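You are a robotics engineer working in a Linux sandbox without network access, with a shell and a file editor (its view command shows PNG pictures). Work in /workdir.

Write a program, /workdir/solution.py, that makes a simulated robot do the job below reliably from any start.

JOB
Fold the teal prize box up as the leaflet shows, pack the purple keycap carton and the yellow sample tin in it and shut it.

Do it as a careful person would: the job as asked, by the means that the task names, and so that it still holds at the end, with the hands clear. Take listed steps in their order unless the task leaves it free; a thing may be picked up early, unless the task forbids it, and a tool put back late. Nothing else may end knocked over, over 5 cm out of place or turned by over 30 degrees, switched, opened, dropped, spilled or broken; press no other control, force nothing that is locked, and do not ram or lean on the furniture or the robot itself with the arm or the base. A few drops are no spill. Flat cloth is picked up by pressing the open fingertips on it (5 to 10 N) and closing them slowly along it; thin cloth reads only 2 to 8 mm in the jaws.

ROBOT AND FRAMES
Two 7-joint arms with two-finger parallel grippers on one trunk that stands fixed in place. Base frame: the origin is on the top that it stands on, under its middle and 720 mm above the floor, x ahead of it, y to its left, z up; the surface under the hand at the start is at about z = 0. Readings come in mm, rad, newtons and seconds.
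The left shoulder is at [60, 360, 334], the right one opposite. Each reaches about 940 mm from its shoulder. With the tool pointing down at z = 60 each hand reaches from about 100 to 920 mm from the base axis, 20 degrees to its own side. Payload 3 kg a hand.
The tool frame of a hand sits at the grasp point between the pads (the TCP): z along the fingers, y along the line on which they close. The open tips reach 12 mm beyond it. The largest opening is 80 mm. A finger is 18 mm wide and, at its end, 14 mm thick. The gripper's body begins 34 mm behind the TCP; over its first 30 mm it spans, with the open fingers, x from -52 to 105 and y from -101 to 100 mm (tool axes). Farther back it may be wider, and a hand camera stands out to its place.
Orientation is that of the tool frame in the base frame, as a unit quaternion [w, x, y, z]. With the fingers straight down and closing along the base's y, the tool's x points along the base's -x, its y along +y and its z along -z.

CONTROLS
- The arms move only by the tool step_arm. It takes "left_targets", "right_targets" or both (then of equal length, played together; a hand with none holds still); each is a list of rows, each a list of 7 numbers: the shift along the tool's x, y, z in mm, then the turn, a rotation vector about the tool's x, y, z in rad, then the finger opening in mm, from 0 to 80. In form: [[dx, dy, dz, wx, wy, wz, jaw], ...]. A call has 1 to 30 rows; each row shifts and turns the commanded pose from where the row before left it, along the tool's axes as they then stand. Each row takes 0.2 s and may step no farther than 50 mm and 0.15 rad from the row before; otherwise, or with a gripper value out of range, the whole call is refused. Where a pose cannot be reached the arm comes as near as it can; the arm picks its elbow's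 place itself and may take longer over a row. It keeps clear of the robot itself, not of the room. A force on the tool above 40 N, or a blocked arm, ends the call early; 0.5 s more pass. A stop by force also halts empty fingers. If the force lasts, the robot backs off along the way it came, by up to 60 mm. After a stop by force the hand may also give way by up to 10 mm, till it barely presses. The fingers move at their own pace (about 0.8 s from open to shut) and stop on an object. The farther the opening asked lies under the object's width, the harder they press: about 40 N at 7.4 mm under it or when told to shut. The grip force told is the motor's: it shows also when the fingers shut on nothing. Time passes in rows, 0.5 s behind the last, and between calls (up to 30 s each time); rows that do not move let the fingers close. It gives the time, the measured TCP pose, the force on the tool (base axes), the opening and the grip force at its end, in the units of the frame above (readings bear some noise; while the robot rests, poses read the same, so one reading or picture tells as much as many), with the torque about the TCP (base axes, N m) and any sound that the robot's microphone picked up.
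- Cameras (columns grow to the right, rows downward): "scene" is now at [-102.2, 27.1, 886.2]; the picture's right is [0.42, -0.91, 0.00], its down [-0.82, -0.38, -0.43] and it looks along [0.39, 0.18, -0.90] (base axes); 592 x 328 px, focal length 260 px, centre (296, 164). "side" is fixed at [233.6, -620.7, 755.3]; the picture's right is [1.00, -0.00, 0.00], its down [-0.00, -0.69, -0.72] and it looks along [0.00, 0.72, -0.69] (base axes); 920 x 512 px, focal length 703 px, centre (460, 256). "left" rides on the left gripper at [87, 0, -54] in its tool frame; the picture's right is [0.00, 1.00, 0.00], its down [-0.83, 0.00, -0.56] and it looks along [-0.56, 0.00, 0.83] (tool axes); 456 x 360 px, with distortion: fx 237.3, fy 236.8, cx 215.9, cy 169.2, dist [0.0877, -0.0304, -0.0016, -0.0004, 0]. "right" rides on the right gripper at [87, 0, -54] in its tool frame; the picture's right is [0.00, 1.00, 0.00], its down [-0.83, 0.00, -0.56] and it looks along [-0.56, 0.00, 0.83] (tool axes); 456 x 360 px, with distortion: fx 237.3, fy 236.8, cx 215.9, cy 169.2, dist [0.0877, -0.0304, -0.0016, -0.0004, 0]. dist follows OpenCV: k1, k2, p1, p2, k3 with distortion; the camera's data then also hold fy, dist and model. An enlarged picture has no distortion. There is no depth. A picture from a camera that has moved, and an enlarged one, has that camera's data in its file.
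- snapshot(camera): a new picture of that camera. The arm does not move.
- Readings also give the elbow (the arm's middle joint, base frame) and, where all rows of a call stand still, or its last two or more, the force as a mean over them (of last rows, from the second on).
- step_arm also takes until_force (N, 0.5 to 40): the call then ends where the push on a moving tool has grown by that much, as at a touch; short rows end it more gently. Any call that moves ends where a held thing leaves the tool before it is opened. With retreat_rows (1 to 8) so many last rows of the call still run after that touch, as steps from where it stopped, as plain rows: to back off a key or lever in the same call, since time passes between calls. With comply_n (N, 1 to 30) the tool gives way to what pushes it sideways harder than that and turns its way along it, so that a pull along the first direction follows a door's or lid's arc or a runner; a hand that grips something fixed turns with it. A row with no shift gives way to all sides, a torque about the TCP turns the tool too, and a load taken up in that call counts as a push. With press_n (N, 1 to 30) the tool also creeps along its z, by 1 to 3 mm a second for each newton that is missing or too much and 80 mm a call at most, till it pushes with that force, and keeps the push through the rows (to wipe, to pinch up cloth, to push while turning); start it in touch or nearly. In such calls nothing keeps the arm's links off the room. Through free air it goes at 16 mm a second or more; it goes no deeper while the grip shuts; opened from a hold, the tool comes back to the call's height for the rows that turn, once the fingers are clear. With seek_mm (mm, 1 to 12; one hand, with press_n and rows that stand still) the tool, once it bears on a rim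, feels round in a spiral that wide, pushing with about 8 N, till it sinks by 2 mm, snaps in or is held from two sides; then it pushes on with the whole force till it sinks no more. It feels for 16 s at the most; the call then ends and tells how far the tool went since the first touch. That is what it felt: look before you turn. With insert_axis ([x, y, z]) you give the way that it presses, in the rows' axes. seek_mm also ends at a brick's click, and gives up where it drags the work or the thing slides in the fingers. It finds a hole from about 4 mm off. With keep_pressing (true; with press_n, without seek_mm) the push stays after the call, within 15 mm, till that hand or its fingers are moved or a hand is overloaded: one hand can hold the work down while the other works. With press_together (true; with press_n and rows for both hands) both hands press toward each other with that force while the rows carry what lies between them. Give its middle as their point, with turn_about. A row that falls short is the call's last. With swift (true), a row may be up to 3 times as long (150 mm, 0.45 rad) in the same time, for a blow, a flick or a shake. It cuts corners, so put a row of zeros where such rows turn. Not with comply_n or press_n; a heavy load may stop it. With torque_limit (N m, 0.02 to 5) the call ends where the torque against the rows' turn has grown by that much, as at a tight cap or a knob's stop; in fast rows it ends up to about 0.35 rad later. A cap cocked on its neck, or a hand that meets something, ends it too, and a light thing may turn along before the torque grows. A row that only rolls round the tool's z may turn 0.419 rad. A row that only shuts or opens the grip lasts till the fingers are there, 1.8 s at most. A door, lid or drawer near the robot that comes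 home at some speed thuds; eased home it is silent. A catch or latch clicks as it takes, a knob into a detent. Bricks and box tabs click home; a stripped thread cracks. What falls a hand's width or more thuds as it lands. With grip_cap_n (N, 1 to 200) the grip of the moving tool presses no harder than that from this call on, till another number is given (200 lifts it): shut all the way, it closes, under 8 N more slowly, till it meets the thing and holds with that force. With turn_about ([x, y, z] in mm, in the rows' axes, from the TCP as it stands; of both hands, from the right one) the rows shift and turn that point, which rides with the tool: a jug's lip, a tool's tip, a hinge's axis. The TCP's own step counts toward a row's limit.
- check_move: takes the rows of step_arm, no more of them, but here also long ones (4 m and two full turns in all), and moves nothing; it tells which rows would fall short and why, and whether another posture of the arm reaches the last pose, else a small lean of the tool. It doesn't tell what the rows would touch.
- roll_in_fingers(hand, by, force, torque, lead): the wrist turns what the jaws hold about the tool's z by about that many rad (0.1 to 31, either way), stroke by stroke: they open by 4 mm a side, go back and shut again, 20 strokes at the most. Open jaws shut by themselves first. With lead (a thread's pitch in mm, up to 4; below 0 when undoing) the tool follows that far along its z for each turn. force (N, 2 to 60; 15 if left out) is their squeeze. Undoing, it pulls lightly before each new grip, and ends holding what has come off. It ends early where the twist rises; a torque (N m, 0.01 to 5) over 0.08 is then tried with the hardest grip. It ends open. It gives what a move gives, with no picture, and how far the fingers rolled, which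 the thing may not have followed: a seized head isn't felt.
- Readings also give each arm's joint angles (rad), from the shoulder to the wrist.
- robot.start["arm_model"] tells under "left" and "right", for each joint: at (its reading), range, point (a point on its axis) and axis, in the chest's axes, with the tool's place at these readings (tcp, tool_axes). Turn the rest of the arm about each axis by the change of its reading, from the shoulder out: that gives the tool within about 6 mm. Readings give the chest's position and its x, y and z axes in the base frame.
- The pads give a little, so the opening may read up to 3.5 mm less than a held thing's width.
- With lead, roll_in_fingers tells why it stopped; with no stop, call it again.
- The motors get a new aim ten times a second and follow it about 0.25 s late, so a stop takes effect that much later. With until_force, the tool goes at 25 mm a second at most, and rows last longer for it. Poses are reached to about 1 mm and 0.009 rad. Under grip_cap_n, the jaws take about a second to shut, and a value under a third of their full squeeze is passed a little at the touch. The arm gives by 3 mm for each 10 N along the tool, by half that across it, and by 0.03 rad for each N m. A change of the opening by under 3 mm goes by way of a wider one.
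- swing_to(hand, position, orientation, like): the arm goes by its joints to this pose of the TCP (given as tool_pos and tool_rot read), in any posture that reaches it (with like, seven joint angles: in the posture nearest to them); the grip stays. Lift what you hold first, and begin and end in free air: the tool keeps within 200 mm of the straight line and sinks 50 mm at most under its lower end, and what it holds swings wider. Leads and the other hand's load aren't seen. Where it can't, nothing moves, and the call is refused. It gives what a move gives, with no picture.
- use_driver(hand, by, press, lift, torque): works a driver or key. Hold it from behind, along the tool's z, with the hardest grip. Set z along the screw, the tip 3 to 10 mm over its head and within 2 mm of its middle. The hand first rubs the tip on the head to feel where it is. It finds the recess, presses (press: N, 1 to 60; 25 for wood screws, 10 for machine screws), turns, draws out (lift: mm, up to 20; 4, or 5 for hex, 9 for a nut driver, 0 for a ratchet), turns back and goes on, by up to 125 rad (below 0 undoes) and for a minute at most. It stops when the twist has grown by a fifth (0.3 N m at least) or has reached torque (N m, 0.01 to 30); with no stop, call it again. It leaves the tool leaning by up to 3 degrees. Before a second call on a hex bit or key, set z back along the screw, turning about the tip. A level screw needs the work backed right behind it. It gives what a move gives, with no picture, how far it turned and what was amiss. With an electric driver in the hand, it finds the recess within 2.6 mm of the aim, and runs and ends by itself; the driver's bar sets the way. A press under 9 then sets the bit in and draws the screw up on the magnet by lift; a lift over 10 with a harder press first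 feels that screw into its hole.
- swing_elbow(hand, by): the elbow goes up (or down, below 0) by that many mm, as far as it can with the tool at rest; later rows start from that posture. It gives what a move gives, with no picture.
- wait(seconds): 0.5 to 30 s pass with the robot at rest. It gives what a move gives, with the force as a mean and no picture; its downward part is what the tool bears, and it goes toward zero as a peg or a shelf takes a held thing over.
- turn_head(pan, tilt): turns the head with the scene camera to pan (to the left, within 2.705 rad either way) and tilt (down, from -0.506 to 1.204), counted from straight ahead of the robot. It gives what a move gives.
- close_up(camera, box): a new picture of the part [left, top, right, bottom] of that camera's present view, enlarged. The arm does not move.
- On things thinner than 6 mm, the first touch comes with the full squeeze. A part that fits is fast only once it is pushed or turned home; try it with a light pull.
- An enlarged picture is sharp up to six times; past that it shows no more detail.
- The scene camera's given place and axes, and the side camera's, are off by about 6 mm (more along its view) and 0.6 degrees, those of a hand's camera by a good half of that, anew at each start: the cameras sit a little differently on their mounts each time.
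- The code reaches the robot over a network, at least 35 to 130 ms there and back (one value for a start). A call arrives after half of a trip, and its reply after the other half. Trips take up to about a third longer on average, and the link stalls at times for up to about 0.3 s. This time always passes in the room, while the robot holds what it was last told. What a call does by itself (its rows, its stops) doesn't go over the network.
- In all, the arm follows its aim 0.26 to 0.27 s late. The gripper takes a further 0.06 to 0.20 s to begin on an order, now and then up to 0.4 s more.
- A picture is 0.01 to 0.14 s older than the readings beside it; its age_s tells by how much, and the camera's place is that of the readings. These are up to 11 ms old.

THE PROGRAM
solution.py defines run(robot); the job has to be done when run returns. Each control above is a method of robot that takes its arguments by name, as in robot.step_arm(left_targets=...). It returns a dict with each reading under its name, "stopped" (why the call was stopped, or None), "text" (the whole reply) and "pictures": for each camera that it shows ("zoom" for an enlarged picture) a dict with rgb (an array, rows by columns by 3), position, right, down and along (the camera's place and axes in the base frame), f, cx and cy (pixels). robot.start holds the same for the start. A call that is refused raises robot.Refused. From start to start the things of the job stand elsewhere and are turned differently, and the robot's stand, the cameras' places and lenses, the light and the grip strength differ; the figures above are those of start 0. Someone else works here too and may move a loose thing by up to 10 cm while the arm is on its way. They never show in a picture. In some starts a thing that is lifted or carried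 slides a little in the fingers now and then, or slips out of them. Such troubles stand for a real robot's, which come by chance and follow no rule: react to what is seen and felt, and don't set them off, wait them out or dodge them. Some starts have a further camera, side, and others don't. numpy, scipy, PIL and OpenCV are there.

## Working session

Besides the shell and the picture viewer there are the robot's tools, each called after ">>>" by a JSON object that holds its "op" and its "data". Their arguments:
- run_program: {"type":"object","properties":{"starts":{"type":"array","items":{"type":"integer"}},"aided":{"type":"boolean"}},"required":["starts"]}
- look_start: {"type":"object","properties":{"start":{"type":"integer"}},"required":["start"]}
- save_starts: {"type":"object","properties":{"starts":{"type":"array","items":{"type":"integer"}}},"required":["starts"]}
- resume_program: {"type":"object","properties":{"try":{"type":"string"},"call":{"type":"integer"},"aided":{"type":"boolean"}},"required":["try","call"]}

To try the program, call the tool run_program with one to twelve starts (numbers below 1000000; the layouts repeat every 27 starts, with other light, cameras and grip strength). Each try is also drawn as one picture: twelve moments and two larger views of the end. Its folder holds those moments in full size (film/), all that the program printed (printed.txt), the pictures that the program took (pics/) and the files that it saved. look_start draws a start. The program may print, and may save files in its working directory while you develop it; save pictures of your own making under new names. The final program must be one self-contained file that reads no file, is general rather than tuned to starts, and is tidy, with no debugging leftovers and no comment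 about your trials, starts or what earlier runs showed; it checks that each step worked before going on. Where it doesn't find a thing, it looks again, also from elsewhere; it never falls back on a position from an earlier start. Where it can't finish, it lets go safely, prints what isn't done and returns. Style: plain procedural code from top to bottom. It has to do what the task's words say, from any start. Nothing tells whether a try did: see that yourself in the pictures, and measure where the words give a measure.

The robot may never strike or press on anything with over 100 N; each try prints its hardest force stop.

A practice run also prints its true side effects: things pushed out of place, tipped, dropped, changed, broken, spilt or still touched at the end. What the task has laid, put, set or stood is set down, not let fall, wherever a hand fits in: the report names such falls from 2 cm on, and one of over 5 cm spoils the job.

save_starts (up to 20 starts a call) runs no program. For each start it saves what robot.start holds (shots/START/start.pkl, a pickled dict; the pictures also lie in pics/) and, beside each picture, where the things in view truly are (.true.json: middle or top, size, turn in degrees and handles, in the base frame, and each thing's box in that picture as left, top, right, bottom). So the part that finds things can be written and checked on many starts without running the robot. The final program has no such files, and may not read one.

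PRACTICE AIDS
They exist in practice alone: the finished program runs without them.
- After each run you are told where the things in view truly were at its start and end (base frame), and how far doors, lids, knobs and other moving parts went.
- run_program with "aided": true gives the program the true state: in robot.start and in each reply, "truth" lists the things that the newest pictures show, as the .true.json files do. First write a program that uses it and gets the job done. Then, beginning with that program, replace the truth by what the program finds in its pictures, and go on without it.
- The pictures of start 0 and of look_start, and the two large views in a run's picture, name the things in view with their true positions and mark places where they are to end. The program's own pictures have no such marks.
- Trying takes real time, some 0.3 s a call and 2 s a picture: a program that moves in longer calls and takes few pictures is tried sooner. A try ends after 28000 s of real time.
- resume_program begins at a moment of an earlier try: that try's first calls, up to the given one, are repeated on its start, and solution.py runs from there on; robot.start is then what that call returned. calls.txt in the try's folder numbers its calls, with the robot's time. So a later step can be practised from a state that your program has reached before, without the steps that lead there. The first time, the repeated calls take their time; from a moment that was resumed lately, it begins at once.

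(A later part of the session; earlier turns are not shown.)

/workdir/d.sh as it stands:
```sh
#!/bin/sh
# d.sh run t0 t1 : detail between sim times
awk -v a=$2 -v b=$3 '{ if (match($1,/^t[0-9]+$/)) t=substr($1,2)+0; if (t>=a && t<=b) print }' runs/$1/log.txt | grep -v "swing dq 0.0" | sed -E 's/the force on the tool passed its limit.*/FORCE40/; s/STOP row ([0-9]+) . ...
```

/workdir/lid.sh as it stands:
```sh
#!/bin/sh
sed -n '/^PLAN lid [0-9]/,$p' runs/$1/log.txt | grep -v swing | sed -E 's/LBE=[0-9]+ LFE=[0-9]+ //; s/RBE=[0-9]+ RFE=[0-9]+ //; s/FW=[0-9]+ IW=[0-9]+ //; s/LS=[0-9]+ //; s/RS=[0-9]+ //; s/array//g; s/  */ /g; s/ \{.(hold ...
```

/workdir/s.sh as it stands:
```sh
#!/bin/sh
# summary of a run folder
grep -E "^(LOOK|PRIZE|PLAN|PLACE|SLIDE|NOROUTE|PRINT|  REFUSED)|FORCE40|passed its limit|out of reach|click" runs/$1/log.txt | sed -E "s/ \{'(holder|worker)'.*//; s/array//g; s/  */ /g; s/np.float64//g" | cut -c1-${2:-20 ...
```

```bash
cd /workdir; cat tmp/mon.txt | head -30; ls -la tmp/mon.txt; ./s.sh 084_start53 120 | grep -n PLAN; n=$(grep -n "^PLAN inner wall" runs/084_start53/log.txt | head -1 | cut -d: -f1); sed -n "$n,+125p" runs/084_start53/log.txt | grep -v swing | sed -E 's/array//g; s/  */ /g; s/\((left|right) hand\): //' | cut -c1-210
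```

```text
bash: line 58: setsid: command not found
-rw-r--r-- 1 agent agent 46 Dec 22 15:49 tmp/mon.txt
2:PLAN left side 7 t 42.1 [222. 127.6 135. ]
10:PLAN right side 14 t 158.2 [278.9 22.5 70.1]
13:PLAN right front ear 20 t 220.3 [280.6 21.4 70.3]
16:PLAN right back ear 18 t 283.9 [278.5 22.9 70.6]
23:PLAN left front ear 21 t 378.3 [277.9 79.4 130. ]
26:PLAN left back ear 21 t 433.9 [279.7 80.9 130. ]
33:PLAN front wall 19 t 520.4 [319.7 138.2 139.7]
42:PLAN inner wall 14 t 599.1 [320.4 239.9 160.1]
53:PLAN inner wall 22 t 713.3 [321.2 240.8 160.1]
63:PLAN inner wall 30 t 917.0 [278.9 61.8 89.8]
70:PLAN inner wall 20 t 1076.5 [277.1 63.2 90.2]
80:PLAN inner wall 23 t 1276.7 [300.9 38.3 49.8]
86:PLAN inner wall 11 t 1432.7 [300.5 36.6 49.2]
96:PLAN inner wall 21 t 1628.9 [241.1 40.2 79.9]
PLAN inner wall 14 t 599.1 [320.4 239.9 160.1] {'holder': ('right', ([0., 0., 0.]), ([ 0. , 0.9, -0.5]), ([ 0. , -0.5, -0.9])), 'worker': ('left', ([-45., -55., -0.]), ([1., 0., 0.]), ([ 0., 0., -1.]))}
 t611 r [ 89.4 53.7 105. ] e [-0.1 -0.3 0. ] F [-0.1 -0.4 0.9] j 43.8 
 t612 l [ -60.1 -236.3 105.1] e [-0.1 -0.1 0.1] F [ 1.2 -0.1 0. ] j 57.5 
LOOK 25 hover pic 52 share 0.98 len 686 moved [ 0.6 1.4 -0.1] err [-0.2 2.3 0. ] 
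 t614 r [91.3 67.1 65.4] e [ 1.8 1.1 -0.4] F [-0.4 -0.8 0. ] j 43.8 
 t615 r [88.9 53.1 45.7] e [-0.6 -0.9 0.7] F [ 0.7 0.2 -0.1] j 43.8 
 t617 r [88.9 53.1 45.8] e [-0.6 -0.9 0.8] F [ 0.9 -0. 0.2] j 2.8 
 > pinched FW=19 IW=1 LBE=86 LFE=84 LS=85 RBE=84 RFE=82 RS=90 WT=1 @[[321, 239, 2], 160, 0] 
 t619 r [88.9 52.8 45.6] e [-0.6 -1.2 0. ] F [-0.6 7.3 18.9] j 2.8 
 t621 l [-123.4 -72.4 103.1] e [-1.4 0.6 -1.9] F [-0.1 -0.3 0.4] j 57.5 
 t622 l [-122.3 -71.8 69.9] e [-0.3 1.2 -2.1] F [ 0.4 -0.3 0.6] j 57.5 
 t623 l [-122.4 -73.5 53.8] e [-0.4 -0.5 1.8] F [-0.6 0.6 -0.1] j 57.5 
 t625 l [-101.4 -74.9 54.2] e [-0.9 -1.9 2.2] F [-0.8 -0.3 0.3] j 57.5 
 > nudged FW=19 IW=1 LBE=86 LFE=84 LS=90 RBE=84 RFE=82 RS=90 WT=1 @[[322, 240, 2], 160, 0] 
 t626 l [-122. -74. 52.7] e [-0. -1. 0.7] F [ 0.5 0.3 -0.1] j 57.5 
 t628 l [ -61.4 -237.4 108.6] e [-1.4 -1.2 3.6] F [ 0.3 -0.2 0.7] j 57.5 
 > nudge off FW=19 IW=1 LBE=86 LFE=84 LS=85 RBE=84 RFE=82 RS=90 WT=1 @[[322, 240, 2], 160, 0] 
 t630 l [ -61.6 -235.9 51.6] e [-1.6 0.3 2.6] F [-0.1 -0.3 -0.9] j 57.5 
 t631 l [ -59.1 -238. 28.7] e [ 0.9 -1.8 -0.3] F [0.2 0.4 0. ] j 57.5 
 t632 l [ -59.4 -231.7 30. ] e [ 0.6 -2.7 1. ] F [ 0.7 -3.3 1.7] j 56.7 
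 t638 l [-58.4 -97.3 102.9] e [ 1.6 -1.9 0.1] F [-2.7 -4.7 1.2] j 56.7 
 t645 l [-58.6 -71.5 44.7] e [1.4 0.4 1.2] F [1.2 1.1 4.7] j 58.1 
 t647 l [-58.1 -78.7 24.5] e [ 1.9 -0.2 0.3] F [0.8 2.1 3.3] j 58.4 
 > rolled FW=90 IW=60 LBE=86 LFE=90 LS=90 RBE=84 RFE=90 RS=90 WT=98 @[[323, 238, 2], 158, 0] 
 t648 l [-58.4 -57.3 24.7] e [ 1.6 -1.8 0.5] F [0.7 2.1 0.6] j 44.5 
 t649 l [-59.4 -66.9 24. ] e [ 0.6 -2.4 -0.2] F [-2. -2.3 0.9] j 27.9 
 t651 l [-58.2 -71.3 23.8] e [ 1.8 -0.8 -0.4] F [0.7 1. 0.7] j 22.0 
 > pinched FW=89 IW=77 LBE=86 LFE=90 LS=89 RBE=84 RFE=90 RS=90 WT=87 @[[322, 243, 2], 160, 0] 
 t653 l [-58.2 -72.8 23.9] e [ 1.8 -0.3 -0.3] F [1.2 4.5 4.1] j 20.0 
 > light FW=89 IW=84 LBE=86 LFE=90 LS=89 RBE=84 RFE=90 RS=90 WT=82 @[[322, 243, 2], 160, 0] 
 t656 l [-58.5 -73.3 23.4] e [ 1.5 -0.8 0. ] F [ 9.9 4.6 27.9] j 19.0 
 > pressed FW=89 IW=88 LBE=86 LFE=90 LS=89 RBE=84 RFE=90 RS=90 WT=80 @[[322, 243, 1], 160, 0] 
 t658 l [-59. -73.7 23.9] e [ 1. -1.2 0.5] F [-0.2 1.4 -0.7] j 26.4 
 t659 l [-59. -73.7 23.9] e [0. 0. 0.] F [0.2 2.3 0.6] j 26.4 ["left hand out of reach, approached as far as the arm can: row 1 (row 1: the arm can't take that pose from this posture; short by 0"]
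 t660 l [-59. -73.7 23.9] e [0. 0. 0.] F [0.2 2.7 1.1] j 26.4 ["left hand out of reach, approached as far as the arm can: row 1 (row 1: the arm can't take that pose from this posture; short by 2"]
 t660 l [-59. -73.7 23.9] e [0. 0. 0.] F [ 0.3 1.6 -0.2] j 26.4 ["left hand out of reach, approached as far as the arm can: row 1 (row 1: the arm can't take that pose from this posture; short by 2"]
 t661 l [-59. -73.7 23.9] e [0. 0. 0.] F [0.8 1.4 0. ] j 26.4 ["left hand out of reach, approached as far as the arm can: row 1 (row 1: the arm can't take that pose from this posture; short by 2"]
 t662 l [-59. -73.7 23.9] e [0. 0. 0.] F [1.1 1.6 0.5] j 26.4 ["left hand out of reach, approached as far as the arm can: row 1 (row 1: the arm can't take that pose from this posture; short by 5"]
PRINT inner wall: the left hand was stopped, fell short or lost its hold
 t663 l [-59. -73.6 24.3] e [-0. 0.1 0.4] F [-0.7 0.8 1.8] j 44.7 
 t664 l [-60.8 -70.9 104.5] e [-1.9 2.8 -0.5] F [0.4 0. 0.2] j 44.3 
 t666 r [88.4 53.2 33.8] e [ -0.2 2.6 -10.8] F [-0.1 0.5 0.5] j 43.8 
 t667 r [85.6 51.4 94.2] e [ -3. 0.8 -10.8] F [-0.2 -0.1 1.1] j 43.8 
 t668 r [ 89.3 50.1 105.2] e [ 0.7 -0.5 0.2] F [-0.6 -0.2 -0.5] j 43.8 
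LOOK 26 park pic 55 share 0.98 len 3066 moved [-1.7 -2.9 -0.1] err [-0.7 0.3 -0.1] {'FW': (50, 50, 51.1), 'WT': (58, 58, 55.2), 'IW': (47, 48, 50.8), 'LS': (84, 88, 84.9), 'RS': (84, 87, 84.7), 'LFE': (85, 85, 
LOOK 27 park pic 56 share 0.93 len 5488 moved [-1.9 -3.1 -0.1] err [-0.8 0.1 -0.1] {'FW': (50, 50, 51.1), 'WT': (58, 58, 55.2), 'IW': (47, 48, 50.8), 'LS': (84, 88, 84.9), 'RS': (84, 88, 84.7), 'LFE': (85, 85, 
LOOK 28 park pic 63 share 0.89 len 18284 moved [-1.1 -2.8 0.1] err [-0. 0.4 0.1] {'FW': (50, 50, 51.1), 'WT': (74, 72, 55.2), 'IW': (61, 61, 50.8), 'LS': (84, 88, 84.9), 'RS': (84, 89, 84.7), 'LFE': (85, 85, 84
PLAN inner wall 22 t 713.3 [321.2 240.8 160.1] {'holder': ('right', ([0., 0., 0.]), ([ 0. , 0.9, -0.5]), ([ 0. , -0.5, -0.9])), 'worker': ('left', ([-45., -55., -0.]), ([1., 0., 0.]), ([ 0., 0., -1.]))}
 t731 r [ 89.2 53.5 104.6] e [-0.3 -0.5 -0.4] F [-0.7 0.1 -0.2] j 43.8 
 t732 l [ -60.1 -113.4 110.7] e [-0.1 -0.4 0.3] F [ 0.3 -0.8 0.1] j 58.5 
LOOK 29 hover pic 65 share 0.69 len 1008 moved [-1.4 0.4 -0.7] err [-1.1 1.8 -0.6] 
 t733 r [89.6 64.6 68.3] e [ 0.1 -1.4 2.5] F [-0.2 0.5 -0.2] j 43.8 
 t734 r [89.9 53.3 45.3] e [ 0.4 -0.7 0.3] F [ 0.6 -1.1 0.1] j 43.8 
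 t736 r [89.8 53.3 45.3] e [ 0.3 -0.7 0.3] F [ 0.7 -0.5 -0.3] j 3.0 
 > pinched FW=51 IW=51 LBE=86 LFE=84 LS=85 RBE=75 RFE=87 RS=90 WT=55 @[[322, 241, 2], 160, 0] 
 t738 r [90. 52.9 45.1] e [ 0.5 -1.1 0. ] F [-0.4 4.4 18.8] j 3.1 
 t739 l [-122.6 -70.4 106.3] e [-0.6 2.6 1.3] F [ 0.6 -0.3 0.4] j 58.5 
 t740 l [-120.7 -72. 72.6] e [1.3 1. 0.6] F [-0.2 0.7 0.1] j 58.5 
 t741 l [-123.9 -74.1 51.8] e [-1.9 -1.1 -0.2] F [-0.5 -0.6 0.4] j 58.5 
 t743 l [-102. -74.4 52.2] e [-1.5 -1.4 0.2] F [-0.6 0.5 -0.1] j 58.5 
 > nudged FW=50 IW=51 LBE=86 LFE=86 LS=88 RBE=75 RFE=87 RS=90 WT=55 @[[322, 241, 2], 160, 0] 
 t745 l [-124.5 -73.4 52.2] e [-2.5 -0.4 0.2] F [0.6 0.1 0.1] j 58.5 
 t746 l [ -63.9 -113.4 107.3] e [-3.9 -0.4 -3.1] F [-0.9 -0.1 0.5] j 58.5 
 > nudge off FW=50 IW=51 LBE=86 LFE=84 LS=85 RBE=75 RFE=87 RS=90 WT=55 @[[322, 241, 2], 160, 0] 
 t747 l [ -62.6 -115.1 83.4] e [-2.6 -2. -2. ] F [1. 0.5 0. ] j 58.5 
 t748 l [ -60.6 -111.8 68.4] e [-0.6 1.3 3. ] F [0.9 2.5 7.3] j 59.3 
 t749 l [ -60.5 -107.6 67. ] e [-0.5 -1.7 6.4] F [ 3. -8.1 16.2] j 56.3 
 t756 l [-59. -74.7 38.8] e [1. 1.5 1.9] F [-1.6 -1.3 2. ] j 58.9 
 t757 l [-59.1 -77.8 26.1] e [0.9 0.7 1.9] F [-0. -0.9 2.9] j 58.6 
 > rolled IW=78 LBE=86 LFE=88 LS=85 RBE=75 RFE=88 RS=90 WT=90 @[[322, 240, 2], 158, 0] 
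 t759 l [-59.8 -55.8 26.2] e [ 0.2 -0.3 2. ] F [ 0.5 -1.5 2.4] j 44.3 
 t760 l [-60. -63.9 25.8] e [0. 0.6 1.6] F [-0.1 2.5 1.2] j 25.6 
 t762 l [-60. -70.5 26.5] e [ 0. -0. 2.3] F [0.3 1.2 1.9] j 2.7 
 > pinched FW=8 IW=84 LBE=86 LFE=91 LS=84 RBE=75 RFE=92 RS=90 WT=92 @[[322, 240, 2], 158, 0] 
 t763 l [-59.6 -72.3 26.1] e [0.4 0.2 1.9] F [-1.3 0.9 2.8] j 7.0 
 > light FW=5 IW=85 LBE=86 LFE=90 LS=84 RBE=75 RFE=90 RS=90 WT=91 @[[322, 240, 2], 159, 0] 
 t766 l [-59.4 -72.8 18.3] e [ 0.6 -0.3 0. ] F [ 8. -1. 26.3] j 7.5 
 > pressed IW=90 LBE=86 LFE=90 LS=90 RBE=75 RFE=89 RS=90 WT=94 @[[322, 240, 1], 159, 0] 
 t769 l [-59.4 -72.4 20.6] e [0.6 0.1 2.3] F [0.2 2.1 3. ] j 24.8 
 t773 l [-60. -69.1 18.5] e [-0. -5.1 0. ] F [ 6.1 -13. 25.3] j 28.9 
 > smoothed IW=85 LBE=86 LFE=94 LS=90 RBE=75 RFE=90 RS=90 WT=99 @[[322, 240, 1], 159, 0] 
 t774 l [-59.6 -64.9 23.2] e [ 0.4 -0.9 -9.3] F [ 0.3 -1.8 2.1] j 26.4 
 > done FW=3 IW=84 LBE=86 LFE=90 LS=84 RBE=75 RFE=90 RS=90 WT=94 @[[322, 240, 2], 159, 0] 
 t775 l [-58.9 -63.9 24.3] e [1.1 0.6 0.1] F [-0.7 -1.3 1.7] j 25.9 
 t777 l [-59.4 -71.2 24.8] e [ 0.6 -0.7 0.6] F [-2.1 -3.1 2.5] j 2.8 
 > pinched FW=6 IW=84 LBE=86 LFE=92 LS=84 RBE=75 RFE=91 RS=90 WT=94 @[[322, 240, 2], 159, 0] 
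 t779 l [-59.1 -71.9 24.2] e [0.9 0.6 0. ] F [-0.1 2.1 2.4] j 7.2 
 > light FW=3 IW=84 LBE=86 LFE=90 LS=84 RBE=75 RFE=90 RS=90 WT=93 @[[322, 240, 2], 159, 0] 
 t782 l [-58.8 -72.4 18.3] e [1.2 0.1 0. ] F [ 6.8 2.5 27.7] j 7.2 
 > pressed IW=90 LBE=86 LFE=90 LS=90 RBE=75 RFE=90 RS=90 WT=94 @[[322, 241, 1], 159, 0] 
 t784 l [-58.9 -71.6 20.6] e [1.1 0.9 2.3] F [-0.2 3.3 2.5] j 26.1 
 t788 l [-59.4 -68.5 18.4] e [ 0.6 -4.5 0. ] F [ 6.8 -11.9 27.3] j 29.7 
 > smoothed IW=84 LBE=86 LFE=94 LS=90 RBE=75 RFE=90 RS=90 WT=100 @[[322, 240, 1], 159, 0] 
 t790 l [-59.3 -65.5 23.4] e [ 0.7 -1.5 -9. ] F [ 0.7 -0.7 1.3] j 26.5 
 > done FW=3 IW=83 LBE=86 LFE=90 LS=84 RBE=75 RFE=90 RS=90 WT=96 @[[322, 240, 2], 159, 0] 
 t790 l [-59.9 -63.9 24. ] e [ 0.1 0.6 -0.2] F [-0.2 -2. 1.4] j 27.0 
 t792 l [-59.9 -70.9 23.5] e [ 0.1 -0.4 -0.7] F [-0.2 -2.7 2.8] j 3.0 
 > pinched FW=5 IW=84 LBE=86 LFE=92 LS=84 RBE=75 RFE=91 RS=90 WT=95 @[[323, 240, 2], 158, 0] 
 t794 l [-59.5 -72.2 24.2] e [0.5 0.3 0. ] F [ 0.7 -0.1 2.9] j 7.6 
 > light FW=4 IW=85 LBE=86 LFE=90 LS=83 RBE=75 RFE=90 RS=90 WT=93 @[[322, 240, 2], 159, 0] 
 t797 l [-59.6 -72.5 18.3] e [ 0.4 -0. 0. ] F [ 8.8 -2.6 28. ] j 8.1 
 > pressed IW=89 LBE=86 LFE=90 LS=90 RBE=75 RFE=90 RS=90 WT=95 @[[323, 240, 1], 159, 0] 
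```

```bash
cd /workdir; ./d.sh 084_start53 917 990 170 | sed -E 's/LBE=[0-9]+ //; s/RBE=[0-9]+ //'; echo; grep -n "out of reach" runs/084_start53/full.txt | head -3 | cut -c1-900; cat src/x_roll.py src/x_jam.py
```

```text
LOOK 34 park pic 78 share 0.97 len 1722 moved [ 2.7 1.6 -0.3] err [-0.3 -0.4 -0.3] 
PLAN inner wall 30 t 917.0 [278.9 61.8 89.8] {'holder': ('right', ([0., 0., 0.]), ([0., 1., 0.]), ([ 0., 0., -1.])), 'worker': ('left', ([ 45., -55., 0.]), ([1., 0., 0.])
 t923 r swing dq 0.29 e [ 0.4 -0.4 -0.5] 
 t929 r [-89.7 53. 104.6] e [-0.2 -1. -0.4] F [ 0.7 -0.1 -0.3] j 43.8 
 t930 l [ 60.6 -158.1 114.1] e [ 0.6 0.3 -0.1] F [-0.1 0.8 0.5] j 57.9 
LOOK 35 hover pic 80 share 0.97 len 1456 moved [0.1 1.8 0.3] err [-1.1 0.9 0.1] 
 t932 r [-90.5 52.9 67.1] e [-1. -1.1 -1.9] F [-0. 0.5 -0.5] j 43.8 
 t933 r [-89.1 54.6 45.8] e [0.4 0.6 0.8] F [-0.2 -0.6 0.1] j 43.8 
 t936 r [-89.1 54.6 45.9] e [0.4 0.6 0.9] F [ 0.4 0.3 -0.1] j 2.8 
 > pinched FW=18 IW=52 LFE=84 LS=90 RFE=82 RS=84 WT=58 @[[278, 62, 2], 90, 0] 
 t937 r [-88.7 54.5 45.7] e [0.8 0.5 0. ] F [-5.5 3. 22.1] j 2.8 
 t938 l [119.4 -74.1 103.3] e [-2.6 -1.1 -1.7] F [-0.4 0.1 0.1] j 57.9 
 t940 l [120.5 -73.6 69.6] e [-1.5 -0.6 -2.4] F [-0.3 1.1 0.4] j 57.9 
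 t941 l [123.2 -72.1 52.8] e [1.2 0.9 0.8] F [-0.3 -0. -0.5] j 57.9 
 t943 l [100.5 -72. 53.3] e [-0. 1. 1.3] F [ 2. -0.2 0.2] j 57.9 
 > nudged FW=18 IW=52 LFE=84 LS=90 RFE=82 RS=90 WT=58 @[[278, 62, 2], 90, 0] 
 t944 l [122.9 -71.5 53.9] e [0.9 1.5 1.9] F [ 0.8 -0.2 0. ] j 57.9 
 t946 l [ 61.1 -156.6 113.3] e [ 1.1 1.8 -0.9] F [0.6 0.2 0.7] j 57.9 
 > nudge off FW=18 IW=52 LFE=84 LS=90 RFE=82 RS=85 WT=58 @[[278, 63, 2], 90, 0] 
 t947 l [ 61.2 -156.9 89.2] e [1.2 1.5 0. ] F [ 0.6 -0.2 0.1] j 57.9 
 t948 l [ 59.7 -159.5 72.1] e [-0.3 -1.1 2.9] F [0.4 0.2 0. ] j 57.9 
 t949 l [ 59.7 -153.1 66.9] e [-0.3 -1.9 2.5] F [-0.4 -0.6 -1.5] j 57.9 
 t956 l [ 60.1 -65.7 55.9] e [ 0.1 -1. 1.7] F [0.4 0.3 0.8] j 57.9 
 t959 l [ 59.4 -79.1 28. ] e [-0.6 -0.6 3.8] F [-0.5 1.6 3.4] j 57.5 
 > rolled IW=82 LFE=86 LS=90 RFE=87 RS=85 WT=82 @[[278, 63, 2], 90, 0] 
 t960 l [ 58.9 -56. 27.7] e [-1.1 -0.5 3.5] F [-0.8 -0.8 2.5] j 43.9 
 t961 l [ 58.9 -65.5 27.1] e [-1.1 -1. 2.9] F [-0.3 1.2 1.3] j 26.0 
 t963 l [ 59.3 -72.3 27.7] e [-0.7 -1.8 3.5] F [ 1.5 -2.4 3.4] j 2.5 
 > pinched FW=6 IW=82 LFE=91 LS=90 RFE=91 RS=84 WT=92 @[[278, 63, 2], 90, 0] 
 t964 l [ 59.3 -73.1 27.1] e [-0.7 -0.6 2.9] F [-0.4 1.7 2.5] j 7.2 
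 > light FW=6 IW=83 LFE=90 LS=90 RFE=90 RS=84 WT=91 @[[278, 63, 2], 90, 0] 
 t968 l [ 57.4 -74.8 18. ] e [-2.6 -2.3 0. ] F [ 2.7 6.1 31.1] j 6.2 
 > pressed IW=91 LFE=89 LS=90 RFE=89 RS=90 WT=94 @[[278, 63, 1], 90, 0] 
 t970 l [ 57. -74.5 20.5] e [-3. -2. 2.5] F [0.5 2.1 3.4] j 25.5 
 t974 l [ 56.5 -72.5 18.3] e [-3.5 -8.5 0. ] F [ 5.4 -10.5 26. ] j 28.9 
 > smoothed IW=89 LFE=90 LS=90 RFE=93 RS=90 WT=95 @[[278, 63, 1], 90, 0] 
 t975 l [ 56.5 -66.3 21.8] e [ -3.5 -2.3 -10.5] F [-0.7 -1.1 2.1] j 27.1 
 > done FW=2 IW=84 LFE=90 LS=90 RFE=90 RS=85 WT=97 @[[278, 63, 2], 90, 0] 
 t976 l [ 61.6 -64.1 24.4] e [1.6 0.4 0.2] F [-1.8 -0.3 2.5] j 26.4 
 t978 l [ 61.7 -71.6 25.1] e [ 1.7 -1.1 0.9] F [ 0.9 -3.7 2. ] j 2.9 
 > pinched FW=5 IW=83 LFE=91 LS=90 RFE=91 RS=84 WT=94 @[[278, 64, 2], 91, 0] 
 t980 l [ 60.9 -72.4 25.4] e [0.9 0.1 1.2] F [ 1.3 -0.3 2.5] j 7.9 
 > light FW=5 IW=84 LFE=90 LS=90 RFE=90 RS=83 WT=92 @[[278, 64, 2], 91, 0] 
 t983 l [ 58.3 -73.8 18.2] e [-1.7 -1.3 0. ] F [ 2.2 3.4 26.8] j 6.7 
 > pressed IW=90 LFE=90 LS=90 RFE=90 RS=90 WT=94 @[[278, 64, 1], 91, 0] 
 t985 l [ 58.2 -73.3 20.7] e [-1.8 -0.8 2.5] F [0.5 1. 2.7] j 25.8 
 t989 l [ 57.6 -71.5 18.3] e [-2.4 -7.5 0. ] F [ 4.9 -10. 25.7] j 29.0 
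 > smoothed IW=88 LFE=90 LS=90 RFE=93 RS=90 WT=96 @[[278, 64, 1], 90, 0] 
 t990 l [ 57.6 -65.1 23.4] e [-2.4 -1.1 -8.9] F [ 0.1 -0.9 1.1] j 26.5 
 > done FW=3 IW=83 LFE=91 LS=91 RFE=91 RS=84 WT=96 @[[278, 64, 2], 90, 0] 

7205:left hand out of reach, approached as far as the arm can: row 1 (row 1: the arm can't take that pose from this posture; short by 0.0 mm and 0.0 rad)
7230:left hand out of reach, approached as far as the arm can: row 1 (row 1: the arm can't take that pose from this posture; short by 2.0 mm and 0.017 rad)
7255:left hand out of reach, approached as far as the arm can: row 1 (row 1: the arm can't take that pose from this posture; short by 2.0 mm and 0.017 rad)


def setup(robot):
    state.update(robot=robot, random=np.random.default_rng(0), clicks=0, held=None, pressing={}, pose=np.zeros(3), bends={},
                 prizes={}, heights=np.zeros(SHAPE[:2]), mounts=np.zeros((3, 6)), whites=np.ones((3, 3), 'f4'))
    note(robot.start)
    state['aim'] = {hand: tool_pose(hand) for hand in HANDS}
    state['jaw'] = {hand: float(np.clip(round(reading(hand, 'opening').item()), 0, 80)) for hand in HANDS}
    state['passed'], state['refused'] = ({hand: [] for hand in HANDS} for _ in range(2))
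    for c in CAMERAS: absorb(robot.snapshot(camera=c))
    state['pose'] = true_pose(); state['bends'] = true_bends()


def matching(step):
    def off(hand, o):
        p, R = on_box(*o['keys'][0]); return np.linalg.norm((p - aim(hand)[0])[:2]) + 100 * np.abs(R - aim(hand)[1]).sum()
    plan = {}
    for name in ('holder', 'worker'):
        cands = [(h, o) for h in HANDS for o in step[name] if name == 'holder' or h != plan['holder']['hand'] and o['shift'][0] * plan['holder']['keys'][1][0][0] < 0]
        hand, o = min(cands, key=lambda x: off(*x)); plan[name] = dict(o, hand=hand); log(name, hand, off(hand, o))
    return plan


def run(robot):
    global travel, check_box
    setup(robot); ang('start')
    state['pose'] = state['pose'] + pose_axes(state['pose']) @ ERR
    state['bends']['front wall'] = max(state['bends']['front wall'], 16)
    plan = matching(roll_step(state['bends']))
    travel = check_box = lambda *a: None
    for role in plan.values(): role['q'] = [HOME]
    try:
        take_places(plan); roll_front(plan); leave_places(plan)
    except Trouble as why:
        print(why); back_off()
    note(robot.wait(seconds=1)); log([reading(h, 'mean force') for h in HANDS]); ang('end')


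class Done(BaseException): pass
def fine(tag):
    b = true_bends(); hand = state['w']
    log('  *', tag, ' '.join('%s=%.1f' % (short(n), b[n]) for n in ('front wall', 'wall top', 'inner wall', state['s'] + ' side', state['s'] + ' front ear', state['s'] + ' back ear')),
        'F', pose_axes(state['pose']).T @ reading(hand, 'contact_force'), 'at', (tool_pose(hand)[0] - state['pose'] * [1, 1, 0]) @ pose_axes(state['pose']))

def roll_front(plan):
    role = plan['worker']
    hand, R = role['hand'], on_box(*role['keys'][1])[1]; state['w'] = hand; state['s'] = 'left' if plan['holder']['keys'][1][0][0] > 0 else 'right'
    arc = [pusher(np.array([0, -55 + 37 * np.cos(a), 57 - 37 * np.sin(a)])) for a in np.radians(np.arange(0, 53, 4))]
    way = list(at(np.array([*role['way'], *arc]) + role['shift']))
    lower(hand, way[0], R)
    move(hand, [way[0] + k * (way[1] - way[0]) for k in (0.3, 0.6)])
    move(hand, way[1:16]); fine(15)
    for i in range(16, len(way) - 6, 3):
        move(hand, way[i:i + 3]); fine(i + 2)
    raise Done
_run = run
def run(robot):
    try: _run(robot)
    except Done: pass
```

```bash
cd /workdir; cat src/b_box.py src/c_move.py
```

```text
# ---------------------------------------------------------------- the box
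# Box axes: u across, v toward the lid, from the middle of the floor. A pose is x, y and the direction of u.

def whole(half):
    return half + [(-u, v) for u, v in half[::-1]]


def panel(parent, outward, crease, outline):
    outline = np.array([(u, v, 0.) for u, v in outline])
    outward = np.array([*outward, 0.])
    rim = [np.linspace(a, b, int(np.linalg.norm(b - a) / 14) + 2)[:-1] for a, b in zip(outline, np.roll(outline, -1, 0))]
    along = np.cross(outward, UP)
    middle = ((outline @ along).max() + (outline @ along).min()) / 2
    return {'parent': parent, 'out': outward, 'axis': along, 'hinge': outward * crease + along * middle + 1.5 * UP,
            'reach': (outline @ outward).max() - crease, 'outline': outline + 1.5 * UP,
            'rim': np.concatenate(rim) + 1.5 * UP}


PANELS = {
    'floor': panel(None, (0, 1), 0, whole([(89.5, -76.5), (89.5, 76.5)])),
    'front wall': panel('floor', (0, -1), 76.5, whole([(89, -129.5), (89, -76.5)])),
    'wall top': panel('front wall', (0, -1), 129.5, whole([(86, -136.3), (86, -129.5)])),
    'inner wall': panel('wall top', (0, -1), 136.3, whole([(83, -185), (86, -136.3)])),
    'back wall': panel('floor', (0, 1), 76.5, whole([(89, 76.5), (89, 129.6)])),
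    'lid': panel('back wall', (0, 1), 129.6, whole([(85, 129.6), (85, 272.7)])),
    'lid flap': panel('lid', (0, 1), 272.7, whole([(80, 272.7), (68, 316)]))}
for sign, word in ((1, 'right'), (-1, 'left')):
    PANELS[word + ' side'] = panel('floor', (sign, 0), 89.5, [
        (sign * u, v) for u, v in ((89.5, -73), (142.5, -73), (142.5, 73), (89.5, 73))])
    PANELS[word + ' lid wing'] = panel('lid', (sign, 0), 85, [
        (sign * u, v) for u, v in ((85, 135), (100, 143), (117, 161), (128.5, 185), (128.5, 247), (85, 264))])
    for end, place in ((-1, ' front ear'), (1, ' back ear')):
        PANELS[word + place] = panel(word + ' side', (0, end), 73, [
            (sign * u, end * v) for u, v in ((92, 73), (139.5, 73), (139.5, 112), (130, 131.5), (92, 131.5))])
LOCKED = ['front wall', 'wall top', 'inner wall', 'left side', 'right side', 'left front ear', 'right front ear']


def panel_frames(bends):
    """For each panel, the turn and shift that take it from the flat sheet to its place under these folding angles."""
    frames = {'floor': (np.eye(3), np.zeros(3))}
    for name, part in PANELS.items():
        if part['parent']:
            R, t = frames[part['parent']]
            F = turned(part['axis'], bends.get(name, 0.))
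            frames[name] = R @ F, t + R @ (part['hinge'] - F @ part['hinge'])
    return frames


def rim_points(bends, without=()):
    return np.concatenate([PANELS[name]['rim'] @ R.T + t for name, (R, t) in panel_frames(bends).items()
                           if name not in without])


def pose_axes(pose):
    pose = np.asarray(pose)
    return spin(np.broadcast_to(np.eye(3), pose.shape[:-1] + (3, 3)), pose[..., 2], True)


def placed(pose, points):
    """Points in box axes, put into the base frame for one pose or for many."""
    pose = np.asarray(pose)
    moved = np.reshape(points, (-1, 3)) @ pose_axes(pose).swapaxes(-1, -2) + (pose * [1, 1, 0])[..., None, :]
    return moved.reshape(pose.shape[:-1] + np.shape(points))


def on_box(p, R):
    """A tool pose in box axes, put into the base frame."""
    return placed(state['pose'], p), pose_axes(state['pose']) @ R


# ---------------------------------------------------------------- moving

JOLT = 'limit at 40 N'


def note(reply):
    state['reply'] = reply
    state['clicks'] += reply['text'].count('click')
    if state['held'] and not holds_prize(state['held']['hand']):
        state['held'] = None
    return reply


def reading(hand, name):
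    return np.array(state['reply'][hand + '_' + name], float)


def tool_pose(hand):
    return reading(hand, 'tool_pos'), Rotation.from_quat(np.roll(reading(hand, 'tool_rot'), -1)).as_matrix()


def aim(hand):
    return state['aim'][hand]


def holds_prize(hand):
    return 36 < reading(hand, 'opening') < 58


def free_hands():
    return [hand for hand in HANDS if not state['held'] or state['held']['hand'] != hand]


def stepped(poses, step, turn):
    """Fill in a list of tool poses so that no step is longer than given."""
    path = [poses[0]]
    for (p0, R0), (p1, R1) in zip(poses, poses[1:]):
        twist = Rotation.from_matrix(R0.T @ R1).as_rotvec()
        count = int(max(np.linalg.norm(p1 - p0) / step, np.linalg.norm(twist) / turn) + 0.999) or 1
        path += [(p0 + (p1 - p0) * k, R0 @ Rotation.from_rotvec(twist * k).as_matrix())
                 for k in np.arange(1, count + 1) / count]
    return path


def move(hand, way, jaw=None, step=40., turn=0.13, **manner):
    """Move through positions or poses (position, axes). Returns True if a touch ended the move.

    It goes on after one jolt and where the arm falls short by a hair. It fails on other stops.
    """
    poses = [aim(hand)]
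    for goal in way:
        poses.append(goal if isinstance(goal, tuple) else (goal, poses[-1][1]))
    path, jolted = stepped(poses, step, turn), False
    if jaw is not None:
        state['jaw'][hand] = float(jaw)
    state['pressing'].pop(hand, None)
    while len(path) > 1:
        part = path[:31]
        rows = [[*(R0.T @ (p1 - p0)).tolist(), *Rotation.from_matrix(R0.T @ R1).as_rotvec().tolist(), state['jaw'][hand]]
                for (p0, R0), (p1, R1) in zip(part, part[1:])]
        reply = note(state['robot'].step_arm(**{hand + '_targets': rows}, **manner))
        why = str(reply['stopped'] or ''.join(re.findall('out of reach.*', reply['text'])))
        row = int((re.findall(r'row (\d+)', why) or [len(rows)])[0])
        short = np.array(re.findall(r'short by ([\d.]+) mm and ([\d.]+) rad', why), float)
        seen = state['aim'][hand] = tool_pose(hand)
        rest = stepped([seen] + (path[row + 1:] or path[-1:]), step, turn)
        if why:  #D
            trace_move(hand, seen[0], reply)  #D
        if not why:
            p, R = part[-1]
            state['aim'][hand] = np.append(p[:2], seen[0][2]) if 'press_n' in manner else p, R
            path = path[30:]
            trace_move(hand, aim(hand)[0], reply)  #D
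        elif 'until_force' in manner and 'line' in why:
            (p0, R), (p1, _) = part[row - 1:row + 1]
            line = (p1 - p0) / max(np.linalg.norm(p1 - p0), 1e-6)
            state['aim'][hand] = p0 + line * ((seen[0] - p0) @ line), R
            return True
        elif 'until_force' in manner and 'passed its limit' in why and hand in why:
            return True
        elif 'left the tool' in why and (state['jaw'][hand] or np.linalg.norm(path[-1][0] - seen[0]) < 15):
            path = rest
        elif len(short) and (short < [3.5, 0.06]).all():
            path = rest if path[row + 1:] else []
        elif JOLT in why and not jolted:
            press_again()
            path, jolted = rest, True
        else:
            raise Trouble('the %s hand was stopped, fell short or lost its hold' % hand)
    return False


def keep_pressing(hand, force):
    """Press straight down with a hand, and leave it so while the other one works."""
    stay(hand, 6, press_n=force, insert_axis=(-aim(hand)[1][2]).tolist(), keep_pressing=True)
    state['pressing'][hand] = force


def press_again():
    """A stop by force leaves both hands where they are and ends the pressing."""
    state['aim'] = {hand: tool_pose(hand) for hand in HANDS}
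    for hand, force in list(state['pressing'].items()):
        keep_pressing(hand, force)


def pause(seconds):
    if note(state['robot'].wait(seconds=seconds))['stopped']:
        press_again()


def stay(hand, rows, **manner):
    move(hand, [aim(hand)[0]] * rows, **manner)


def settle(hand):
    """In free air the hand is where it was told to be; take that up again if the count has drifted."""
    p, R = tool_pose(hand)
    if np.linalg.norm(p - aim(hand)[0]) > 1.6:
        state['aim'][hand] = p, aim(hand)[1]


def lower(hand, p, R, jaw=None):
    """Come down onto a pose from above, slowing down toward the end."""
    move(hand, [(p + 32 * UP, R), p + 20 * UP], jaw)
    settle(hand)
    move(hand, [p + 10 * UP, p + 3 * UP, p])


def rise(hand, height=None):
    """Lift the hand straight up. The first step is long enough to take any pressure off at once."""
    p = aim(hand)[0]
    top = np.append(p[:2], max(HOVER if height is None else height, p[2] + 30))
    move(hand, [p + 25 * UP, top])
    settle(hand)
    if aim(hand)[0][2] < top[2] - 4:
        move(hand, [top])


def swing(hand, q):
    """Go to a posture by the joints. Returns False if the robot refuses."""
    robot = state['robot']
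    p, R = chain(hand, q)[:2]
    try:
        reply = note(robot.swing_to(hand=hand, position=p.tolist(), like=q.tolist(),
                                    orientation=np.roll(Rotation.from_matrix(R).as_quat(), 1).tolist()))
    except robot.Refused as why:  #D
        log('  REFUSED swing', hand, q.round(2).tolist(), joints(OTHER[hand]).tolist(), why)  #D
        state['refused'][hand].append(q)  #D
        return False  #D
    except robot.Refused:
        state['refused'][hand].append(q)
        return False
    state['aim'][hand] = p, R
    state['passed'][hand].append(q)
    trace_swing(hand, q, reply)  #D
    if reply['stopped'] or np.linalg.norm(tool_pose(hand)[0] - p) > 6:
        state['aim'][hand] = tool_pose(hand)
        raise Trouble('the %s arm did not get to its place' % hand)
    return True
```

```bash
cd /workdir; sed -n 7150,7300p runs/084_start53/full.txt | grep -E "^(t:|left hand|left_tool_pos|left_joint|left_contact|stopped|left_opening|left joints|.*press)" | cut -c1-420; cat src/a_kin.py | sed -n 1,137p
```

```text
left_opening: 19.0
left_joint angles: [0.08, 0.295, 0.066, 2.826, -0.197, 0.024, -0.007]
right_still pressing with: 20
left joints allow a turn about the tool's z of: [4.538, -3.142]
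t: 658.1
left_tool_pos: [400.5, 288.5, 23.9]
left_contact_force: [-0.3, -1.4, -0.7]
left_opening: 26.4
left_joint angles: [0.049, 0.293, 0.093, 2.826, -0.19, 0.03, -0.019]
right_still pressing with: 20
left joints allow a turn about the tool's z of: [4.363, -3.142]
t: 658.9
left_tool_pos: [400.5, 288.5, 23.9]
left_contact_force: [-1.0, -2.1, 0.6]
left_opening: 26.4
left_joint angles: [0.051, 0.293, 0.093, 2.826, -0.19, 0.03, -0.019]
left hand out of reach, approached as far as the arm can: row 1 (row 1: the arm can't take that pose from this posture; short by 0.0 mm and 0.0 rad)
right_still pressing with: 20
left joints allow a turn about the tool's z of: [4.363, -3.142]
t: 659.6
left_tool_pos: [400.5, 288.5, 23.9]
left_contact_force: [-1.1, -2.5, 1.1]
left_opening: 26.4
left_joint angles: [0.051, 0.293, 0.093, 2.826, -0.19, 0.03, -0.019]
left hand out of reach, approached as far as the arm can: row 1 (row 1: the arm can't take that pose from this posture; short by 2.0 mm and 0.017 rad)
right_still pressing with: 20
left joints allow a turn about the tool's z of: [4.363, -3.142]
t: 660.4
left_tool_pos: [400.5, 288.5, 23.9]
left_contact_force: [-0.8, -1.4, -0.2]
left_opening: 26.4
left_joint angles: [0.051, 0.293, 0.093, 2.826, -0.19, 0.03, -0.019]
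left hand out of reach, approached as far as the arm can: row 1 (row 1: the arm can't take that pose from this posture; short by 2.0 mm and 0.017 rad)
right_still pressing with: 20
left joints allow a turn about the tool's z of: [4.363, -3.142]
t: 661.2
left_tool_pos: [400.5, 288.5, 23.9]
left_contact_force: [-1.2, -1.1, 0.0]
left_opening: 26.4
left_joint angles: [0.051, 0.293, 0.093, 2.826, -0.19, 0.03, -0.019]
left hand out of reach, approached as far as the arm can: row 1 (row 1: the arm can't take that pose from this posture; short by 2.0 mm and 0.017 rad)
right_still pressing with: 20
left joints allow a turn about the tool's z of: [4.363, -3.142]
t: 662.0
left_tool_pos: [400.5, 288.5, 23.9]
left_contact_force: [-1.6, -1.1, 0.5]
import re
from collections import Counter
from contextlib import suppress

import cv2
import numpy as np
from scipy import ndimage, sparse
from scipy.sparse import csgraph
from scipy.spatial.transform import Rotation

# Lengths are in mm. Folding angles and leans are in degrees, all other angles in radians.

UP = np.array([0., 0., 1.])
HANDS = ('left', 'right')
OTHER = {'left': 'right', 'right': 'left'}
state = {}


class Trouble(Exception):
    """A step did not work."""


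def turned(axis, degrees):
    return Rotation.from_rotvec(np.radians(degrees) * np.asarray(axis, float)).as_matrix()


def wrapped(angle):
    return (angle + np.pi) % (2 * np.pi) - np.pi


# ---------------------------------------------------------------- the arms

MIRROR = {'right': np.array([1., 1., 1.]), 'left': np.array([1., -1., 1.])}
SHOULDER = np.array([60., -360., 334.])
LOW = np.array([-2.862, -1.728, -2.862, 0.105, -2.862, -0.576, -3.648])
HIGH = np.array([2.862, 1.728, 2.862, 3.037, 2.862, 3.124, 2.077])
LINKS = np.array([[0, 0, 0], [0, 0, 0], [82.5, 0, 316], [-82.5, 0, 384], [0, 0, 0], [-88, 0, 107], [0, 0, 100.]])
BALLS = [np.array(link, float) for link in (
    [(0, -70, 0, 62), (0, -15, 0, 62)],
    [(0, 70, 0, 62), (0, 0, 105, 60), (0, 0, 170, 60)],
    [(0, 0, 230, 60), (40, 25, 280, 56), (82, 55, 316, 56)],
    [(0, -55, 0, 56), (-45, -20, 50, 58), (-82, 0, 105, 58)],
    [(0, 0, -220, 57), (0, 35, -165, 48), (0, 70, -110, 40), (0, 82, -58, 40), (0, 80, 0, 50), (0, 30, 0, 50)],
    [(0, -8, 0, 48), (-45, 0, 0, 48), (-86, 0, -36, 47), (-88, 0, 20, 47)],
    [(0, 0, -38, 48), (0, 0, 5, 46), (0, -72, 38, 35), (0, -28, 38, 35), (0, 28, 38, 35), (0, 72, 38, 35),
     (86, 0, 40, 25), (55, 0, 12, 24), (-35, 0, 38, 23), (0, -20, 82, 20), (0, 20, 82, 20), (0, 0, 100, 14)])]
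RADII = np.concatenate([link[:, 3] for link in BALLS])
FIRST_FREE, FIRST_WRIST, FIRST_HAND = 5, 15, 21
WIDE = RADII + 7 * (np.arange(len(RADII)) <= FIRST_HAND)
TIP = 12.2
PAD = np.array([8.6, 14.5])
BODY = np.array([[[-24, -101, -100], [24, 101, -34]], [[-52, -20, -80], [-24, 20, -44]],
                 [[75, -24, -90], [105, 24, -45]], [[24, -20, -110], [75, 20, -70]]], float)


def spin(R, angle, about_z):
    c, s = np.cos(angle)[..., None], np.sin(angle)[..., None]
    x, y, z = R[..., 0], R[..., 1], R[..., 2]
    axes = [c * x + s * y, c * y - s * x, z] if about_z else [c * x - s * z, y, c * z + s * x]
    return np.stack(np.broadcast_arrays(*axes), -1)


def chain(hand, q):
    """Tool position, tool axes, covering balls and Jacobian at joint angles q."""
    m = MIRROR[hand]
    R = np.broadcast_to(np.eye(3), q.shape[:-1] + (3, 3))
    p = np.broadcast_to(SHOULDER, q.shape[:-1] + (3,))
    pivots, axes, balls = [], [], []
    for i in range(7):
        pivots.append(p)
        axes.append(R[..., 1 if i % 2 else 2])
        R = spin(R, q[..., i], i % 2 == 0)
        balls.append(p[..., None, :] + BALLS[i][:, :3] @ R.swapaxes(-1, -2))
        p = p + R @ LINKS[i]
    axes = np.stack(axes, -2) * m
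    lever = (p[..., None, :] - np.stack(pivots, -2)) * m / 1000
    jacobian = np.concatenate([np.cross(axes, lever), axes], -1).swapaxes(-1, -2) * m[1]
    return p * m, R * m * m[:, None], np.concatenate(balls, -2) * m, jacobian


def posture(hand, p, R, twist):
    """Joint angles for a tool pose; twist swings the forearm out of the plane through the shoulder."""
    m = MIRROR[hand]
    R = R * m * m[:, None]
    d = p * m - 207 * R[..., 2] - SHOULDER
    q7 = np.arctan2((d * R[..., 1]).sum(-1), -(d * R[..., 0]).sum(-1)) + twist
    q7 = wrapped(q7 + np.pi / 4) - np.pi / 4
    R6 = spin(R, -q7, True)
    w = np.einsum('...i,...ij->...j', d + 88 * R6[..., 0], R6)
    bend = ((w * w).sum(-1) - 326.59 ** 2 - 392.76 ** 2) / (2 * 326.59 * 392.76)
    q4 = 0.467 + np.arccos(np.clip(bend, -1, 1))
    wx = 82.5 * np.cos(q4) - 316 * np.sin(q4) - 82.5
    wz = 82.5 * np.sin(q4) + 316 * np.cos(q4) + 384
    q5 = np.arcsin(np.clip(-w[..., 1] / wx, -1, 1))
    q6 = (np.arctan2(np.cos(q5) * wx, wz) - np.arctan2(w[..., 0], w[..., 2]) + 2) % (2 * np.pi) - 2
    R3 = spin(spin(spin(R6, -q6, False), -q5, True), -q4, False)
    both = [np.stack([np.arctan2(s * R3[..., 1, 2], s * R3[..., 0, 2]), s * np.arccos(np.clip(R3[..., 2, 2], -1, 1)),
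                      np.arctan2(s * R3[..., 2, 1], -s * R3[..., 2, 0]), q4, q5, q6, q7], -1) for s in (1, -1)]
    wound = [np.abs(q[..., [0, 2]]).max(-1) for q in both]
    q = np.where((wound[0] <= wound[1])[..., None], *both)
    return np.where(((np.abs(bend) < 0.97) & (np.abs(q5) < 1.4))[..., None], q, 9.)


def slack(q):
    """How far the joints are from their ends, as a rough distance at the tool."""
    return 250 * np.minimum(q - LOW, HIGH - q).min(-1)


def follow(hand, q, p, R):
    """Joint angles that the arm takes when it steps from q to a nearby tool pose."""
    for _ in range(3):
        p0, R0, _, jacobian = chain(hand, q)
        E = R @ R0.swapaxes(-1, -2)
        turn = np.stack([E[..., 2, 1] - E[..., 1, 2], E[..., 0, 2] - E[..., 2, 0], E[..., 1, 0] - E[..., 0, 1]], -1) / 2
        error = np.concatenate([(p - p0) / 1000, turn], -1)[..., None]
        back = jacobian.swapaxes(-1, -2)
        q = q + (back @ np.linalg.solve(jacobian @ back + 1e-4 * np.eye(6), error))[..., 0]
    return q


def tool(camera_side, lean=(0, 0, 0)):
    """Fingers down, camera toward camera_side, wrist leaning toward lean by its length in degrees."""
    x = np.asarray(camera_side, float)
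    return turned(np.cross(UP, lean), 1) @ np.column_stack([x, np.cross(-UP, x), -UP])


def tip_corners(R, jaw):
    return np.array([[x * PAD[0], y * (PAD[1] + jaw / 2), TIP] for x in (-1, 1) for y in (-1, 1)]) @ R.T


def tip_at(point, R, jaw=0., toward=None):
    """Tool position that puts the fingertips' lowest part at point, with their middle or their leading edge."""
    corners = tip_corners(R, jaw)
    offset = np.append(corners.mean(0)[:2], corners[:, 2].min())
    if toward is not None:
        offset = offset + toward * ((corners - offset) @ toward).max()
    return point - offset
```

```bash
cd /workdir; grep -c "out of reach" runs/08[0-4]*/log.txt | grep -v ":0"; echo; grep -h "out of reach" runs/08[0-4]*/log.txt | sed -E 's/.*(t[0-9]+ [lr]).*(out of reach[^"]*).*/\1 \2/' | cut -c1-200 | head -60; echo; grep -E "^PRINT inner" runs/0[678]*/log.txt | cut -c1-140
```

```text
runs/081_start39/log.txt:1
runs/081_start62/log.txt:1
runs/082_start50/log.txt:3
runs/082_start52/log.txt:3
runs/084_start53/log.txt:5

t851 l out of reach, approached as far as the arm can: row 3 (row 3: the arm would meet the other arm; short by 9.0 mm and 0.0 ']
t743 l out of reach, approached as far as the arm can: row 20 (row 20: the arm would meet the other arm; short by 4.0 mm and 0.']
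t781 r out of reach, approached as far as the arm can: row 3 (row 3: the arm would meet the other arm; short by 23.0 mm and 0.']
t783 r out of reach, approached as far as the arm can: row 1 (row 1: the arm would meet the other arm; short by 25.0 mm and 0.']
t784 r out of reach, approached as far as the arm can: row 1 (row 1: the arm would meet the other arm; short by 31.0 mm and 0.']
t279 r out of reach, approached as far as the arm can: row 1 (row 1: the arm would meet the robot's body; short by 23.0 mm and
t280 r out of reach, approached as far as the arm can: row 1 (row 1: the arm would meet the robot's body; short by 26.0 mm and
t281 r out of reach, approached as far as the arm can: row 1 (row 1: the arm would meet the robot's body; short by 29.0 mm and
t659 l out of reach, approached as far as the arm can: row 1 (row 1: the arm can't take that pose from this posture; short by 0
t660 l out of reach, approached as far as the arm can: row 1 (row 1: the arm can't take that pose from this posture; short by 2
t660 l out of reach, approached as far as the arm can: row 1 (row 1: the arm can't take that pose from this posture; short by 2
t661 l out of reach, approached as far as the arm can: row 1 (row 1: the arm can't take that pose from this posture; short by 2
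t662 l out of reach, approached as far as the arm can: row 1 (row 1: the arm can't take that pose from this posture; short by 5

runs/063_start0/log.txt:PRINT inner wall: the right hand was stopped or fell short
runs/076_start34/log.txt:PRINT inner wall: the right hand was stopped or fell short
runs/076_start34/log.txt:PRINT inner wall: the tabs do not click
runs/077_start64/log.txt:PRINT inner wall: the right hand was stopped or fell short
runs/077_start64/log.txt:PRINT inner wall: the right hand was stopped or fell short
runs/077_start64/log.txt:PRINT inner wall: the right hand was stopped or fell short
runs/077_start64/log.txt:PRINT inner wall: the right hand was stopped or fell short
runs/077_start64/log.txt:PRINT inner wall: the right hand was stopped or fell short
runs/078_start31/log.txt:PRINT inner wall: the box is not where it was
runs/078_start64/log.txt:PRINT inner wall: the tabs do not click
runs/078_start64/log.txt:PRINT inner wall: the tabs do not click
runs/078_start64/log.txt:PRINT inner wall: the tabs do not click
runs/078_start64/log.txt:PRINT inner wall: the tabs do not click
runs/078_start64/log.txt:PRINT inner wall: the tabs do not click
runs/078_start64/log.txt:PRINT inner wall: the tabs do not click
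runs/078_start64/log.txt:PRINT inner wall: the tabs do not click
runs/081_start39/log.txt:PRINT inner wall: the left hand was stopped, fell short or lost its hold
runs/082_start50/log.txt:PRINT inner wall: the right hand was stopped, fell short or lost its hold
runs/084_start53/log.txt:PRINT inner wall: the left hand was stopped, fell short or lost its hold
runs/084_start53/log.txt:PRINT inner wall: the tabs do not click
runs/084_start53/log.txt:PRINT inner wall: the tabs do not click
runs/084_start53/log.txt:PRINT inner wall: the tabs do not click
runs/084_start53/log.txt:PRINT inner wall: the tabs do not click
runs/084_start53/log.txt:PRINT inner wall: the tabs do not click
runs/084_start53/log.txt:PRINT inner wall: the tabs do not click
```

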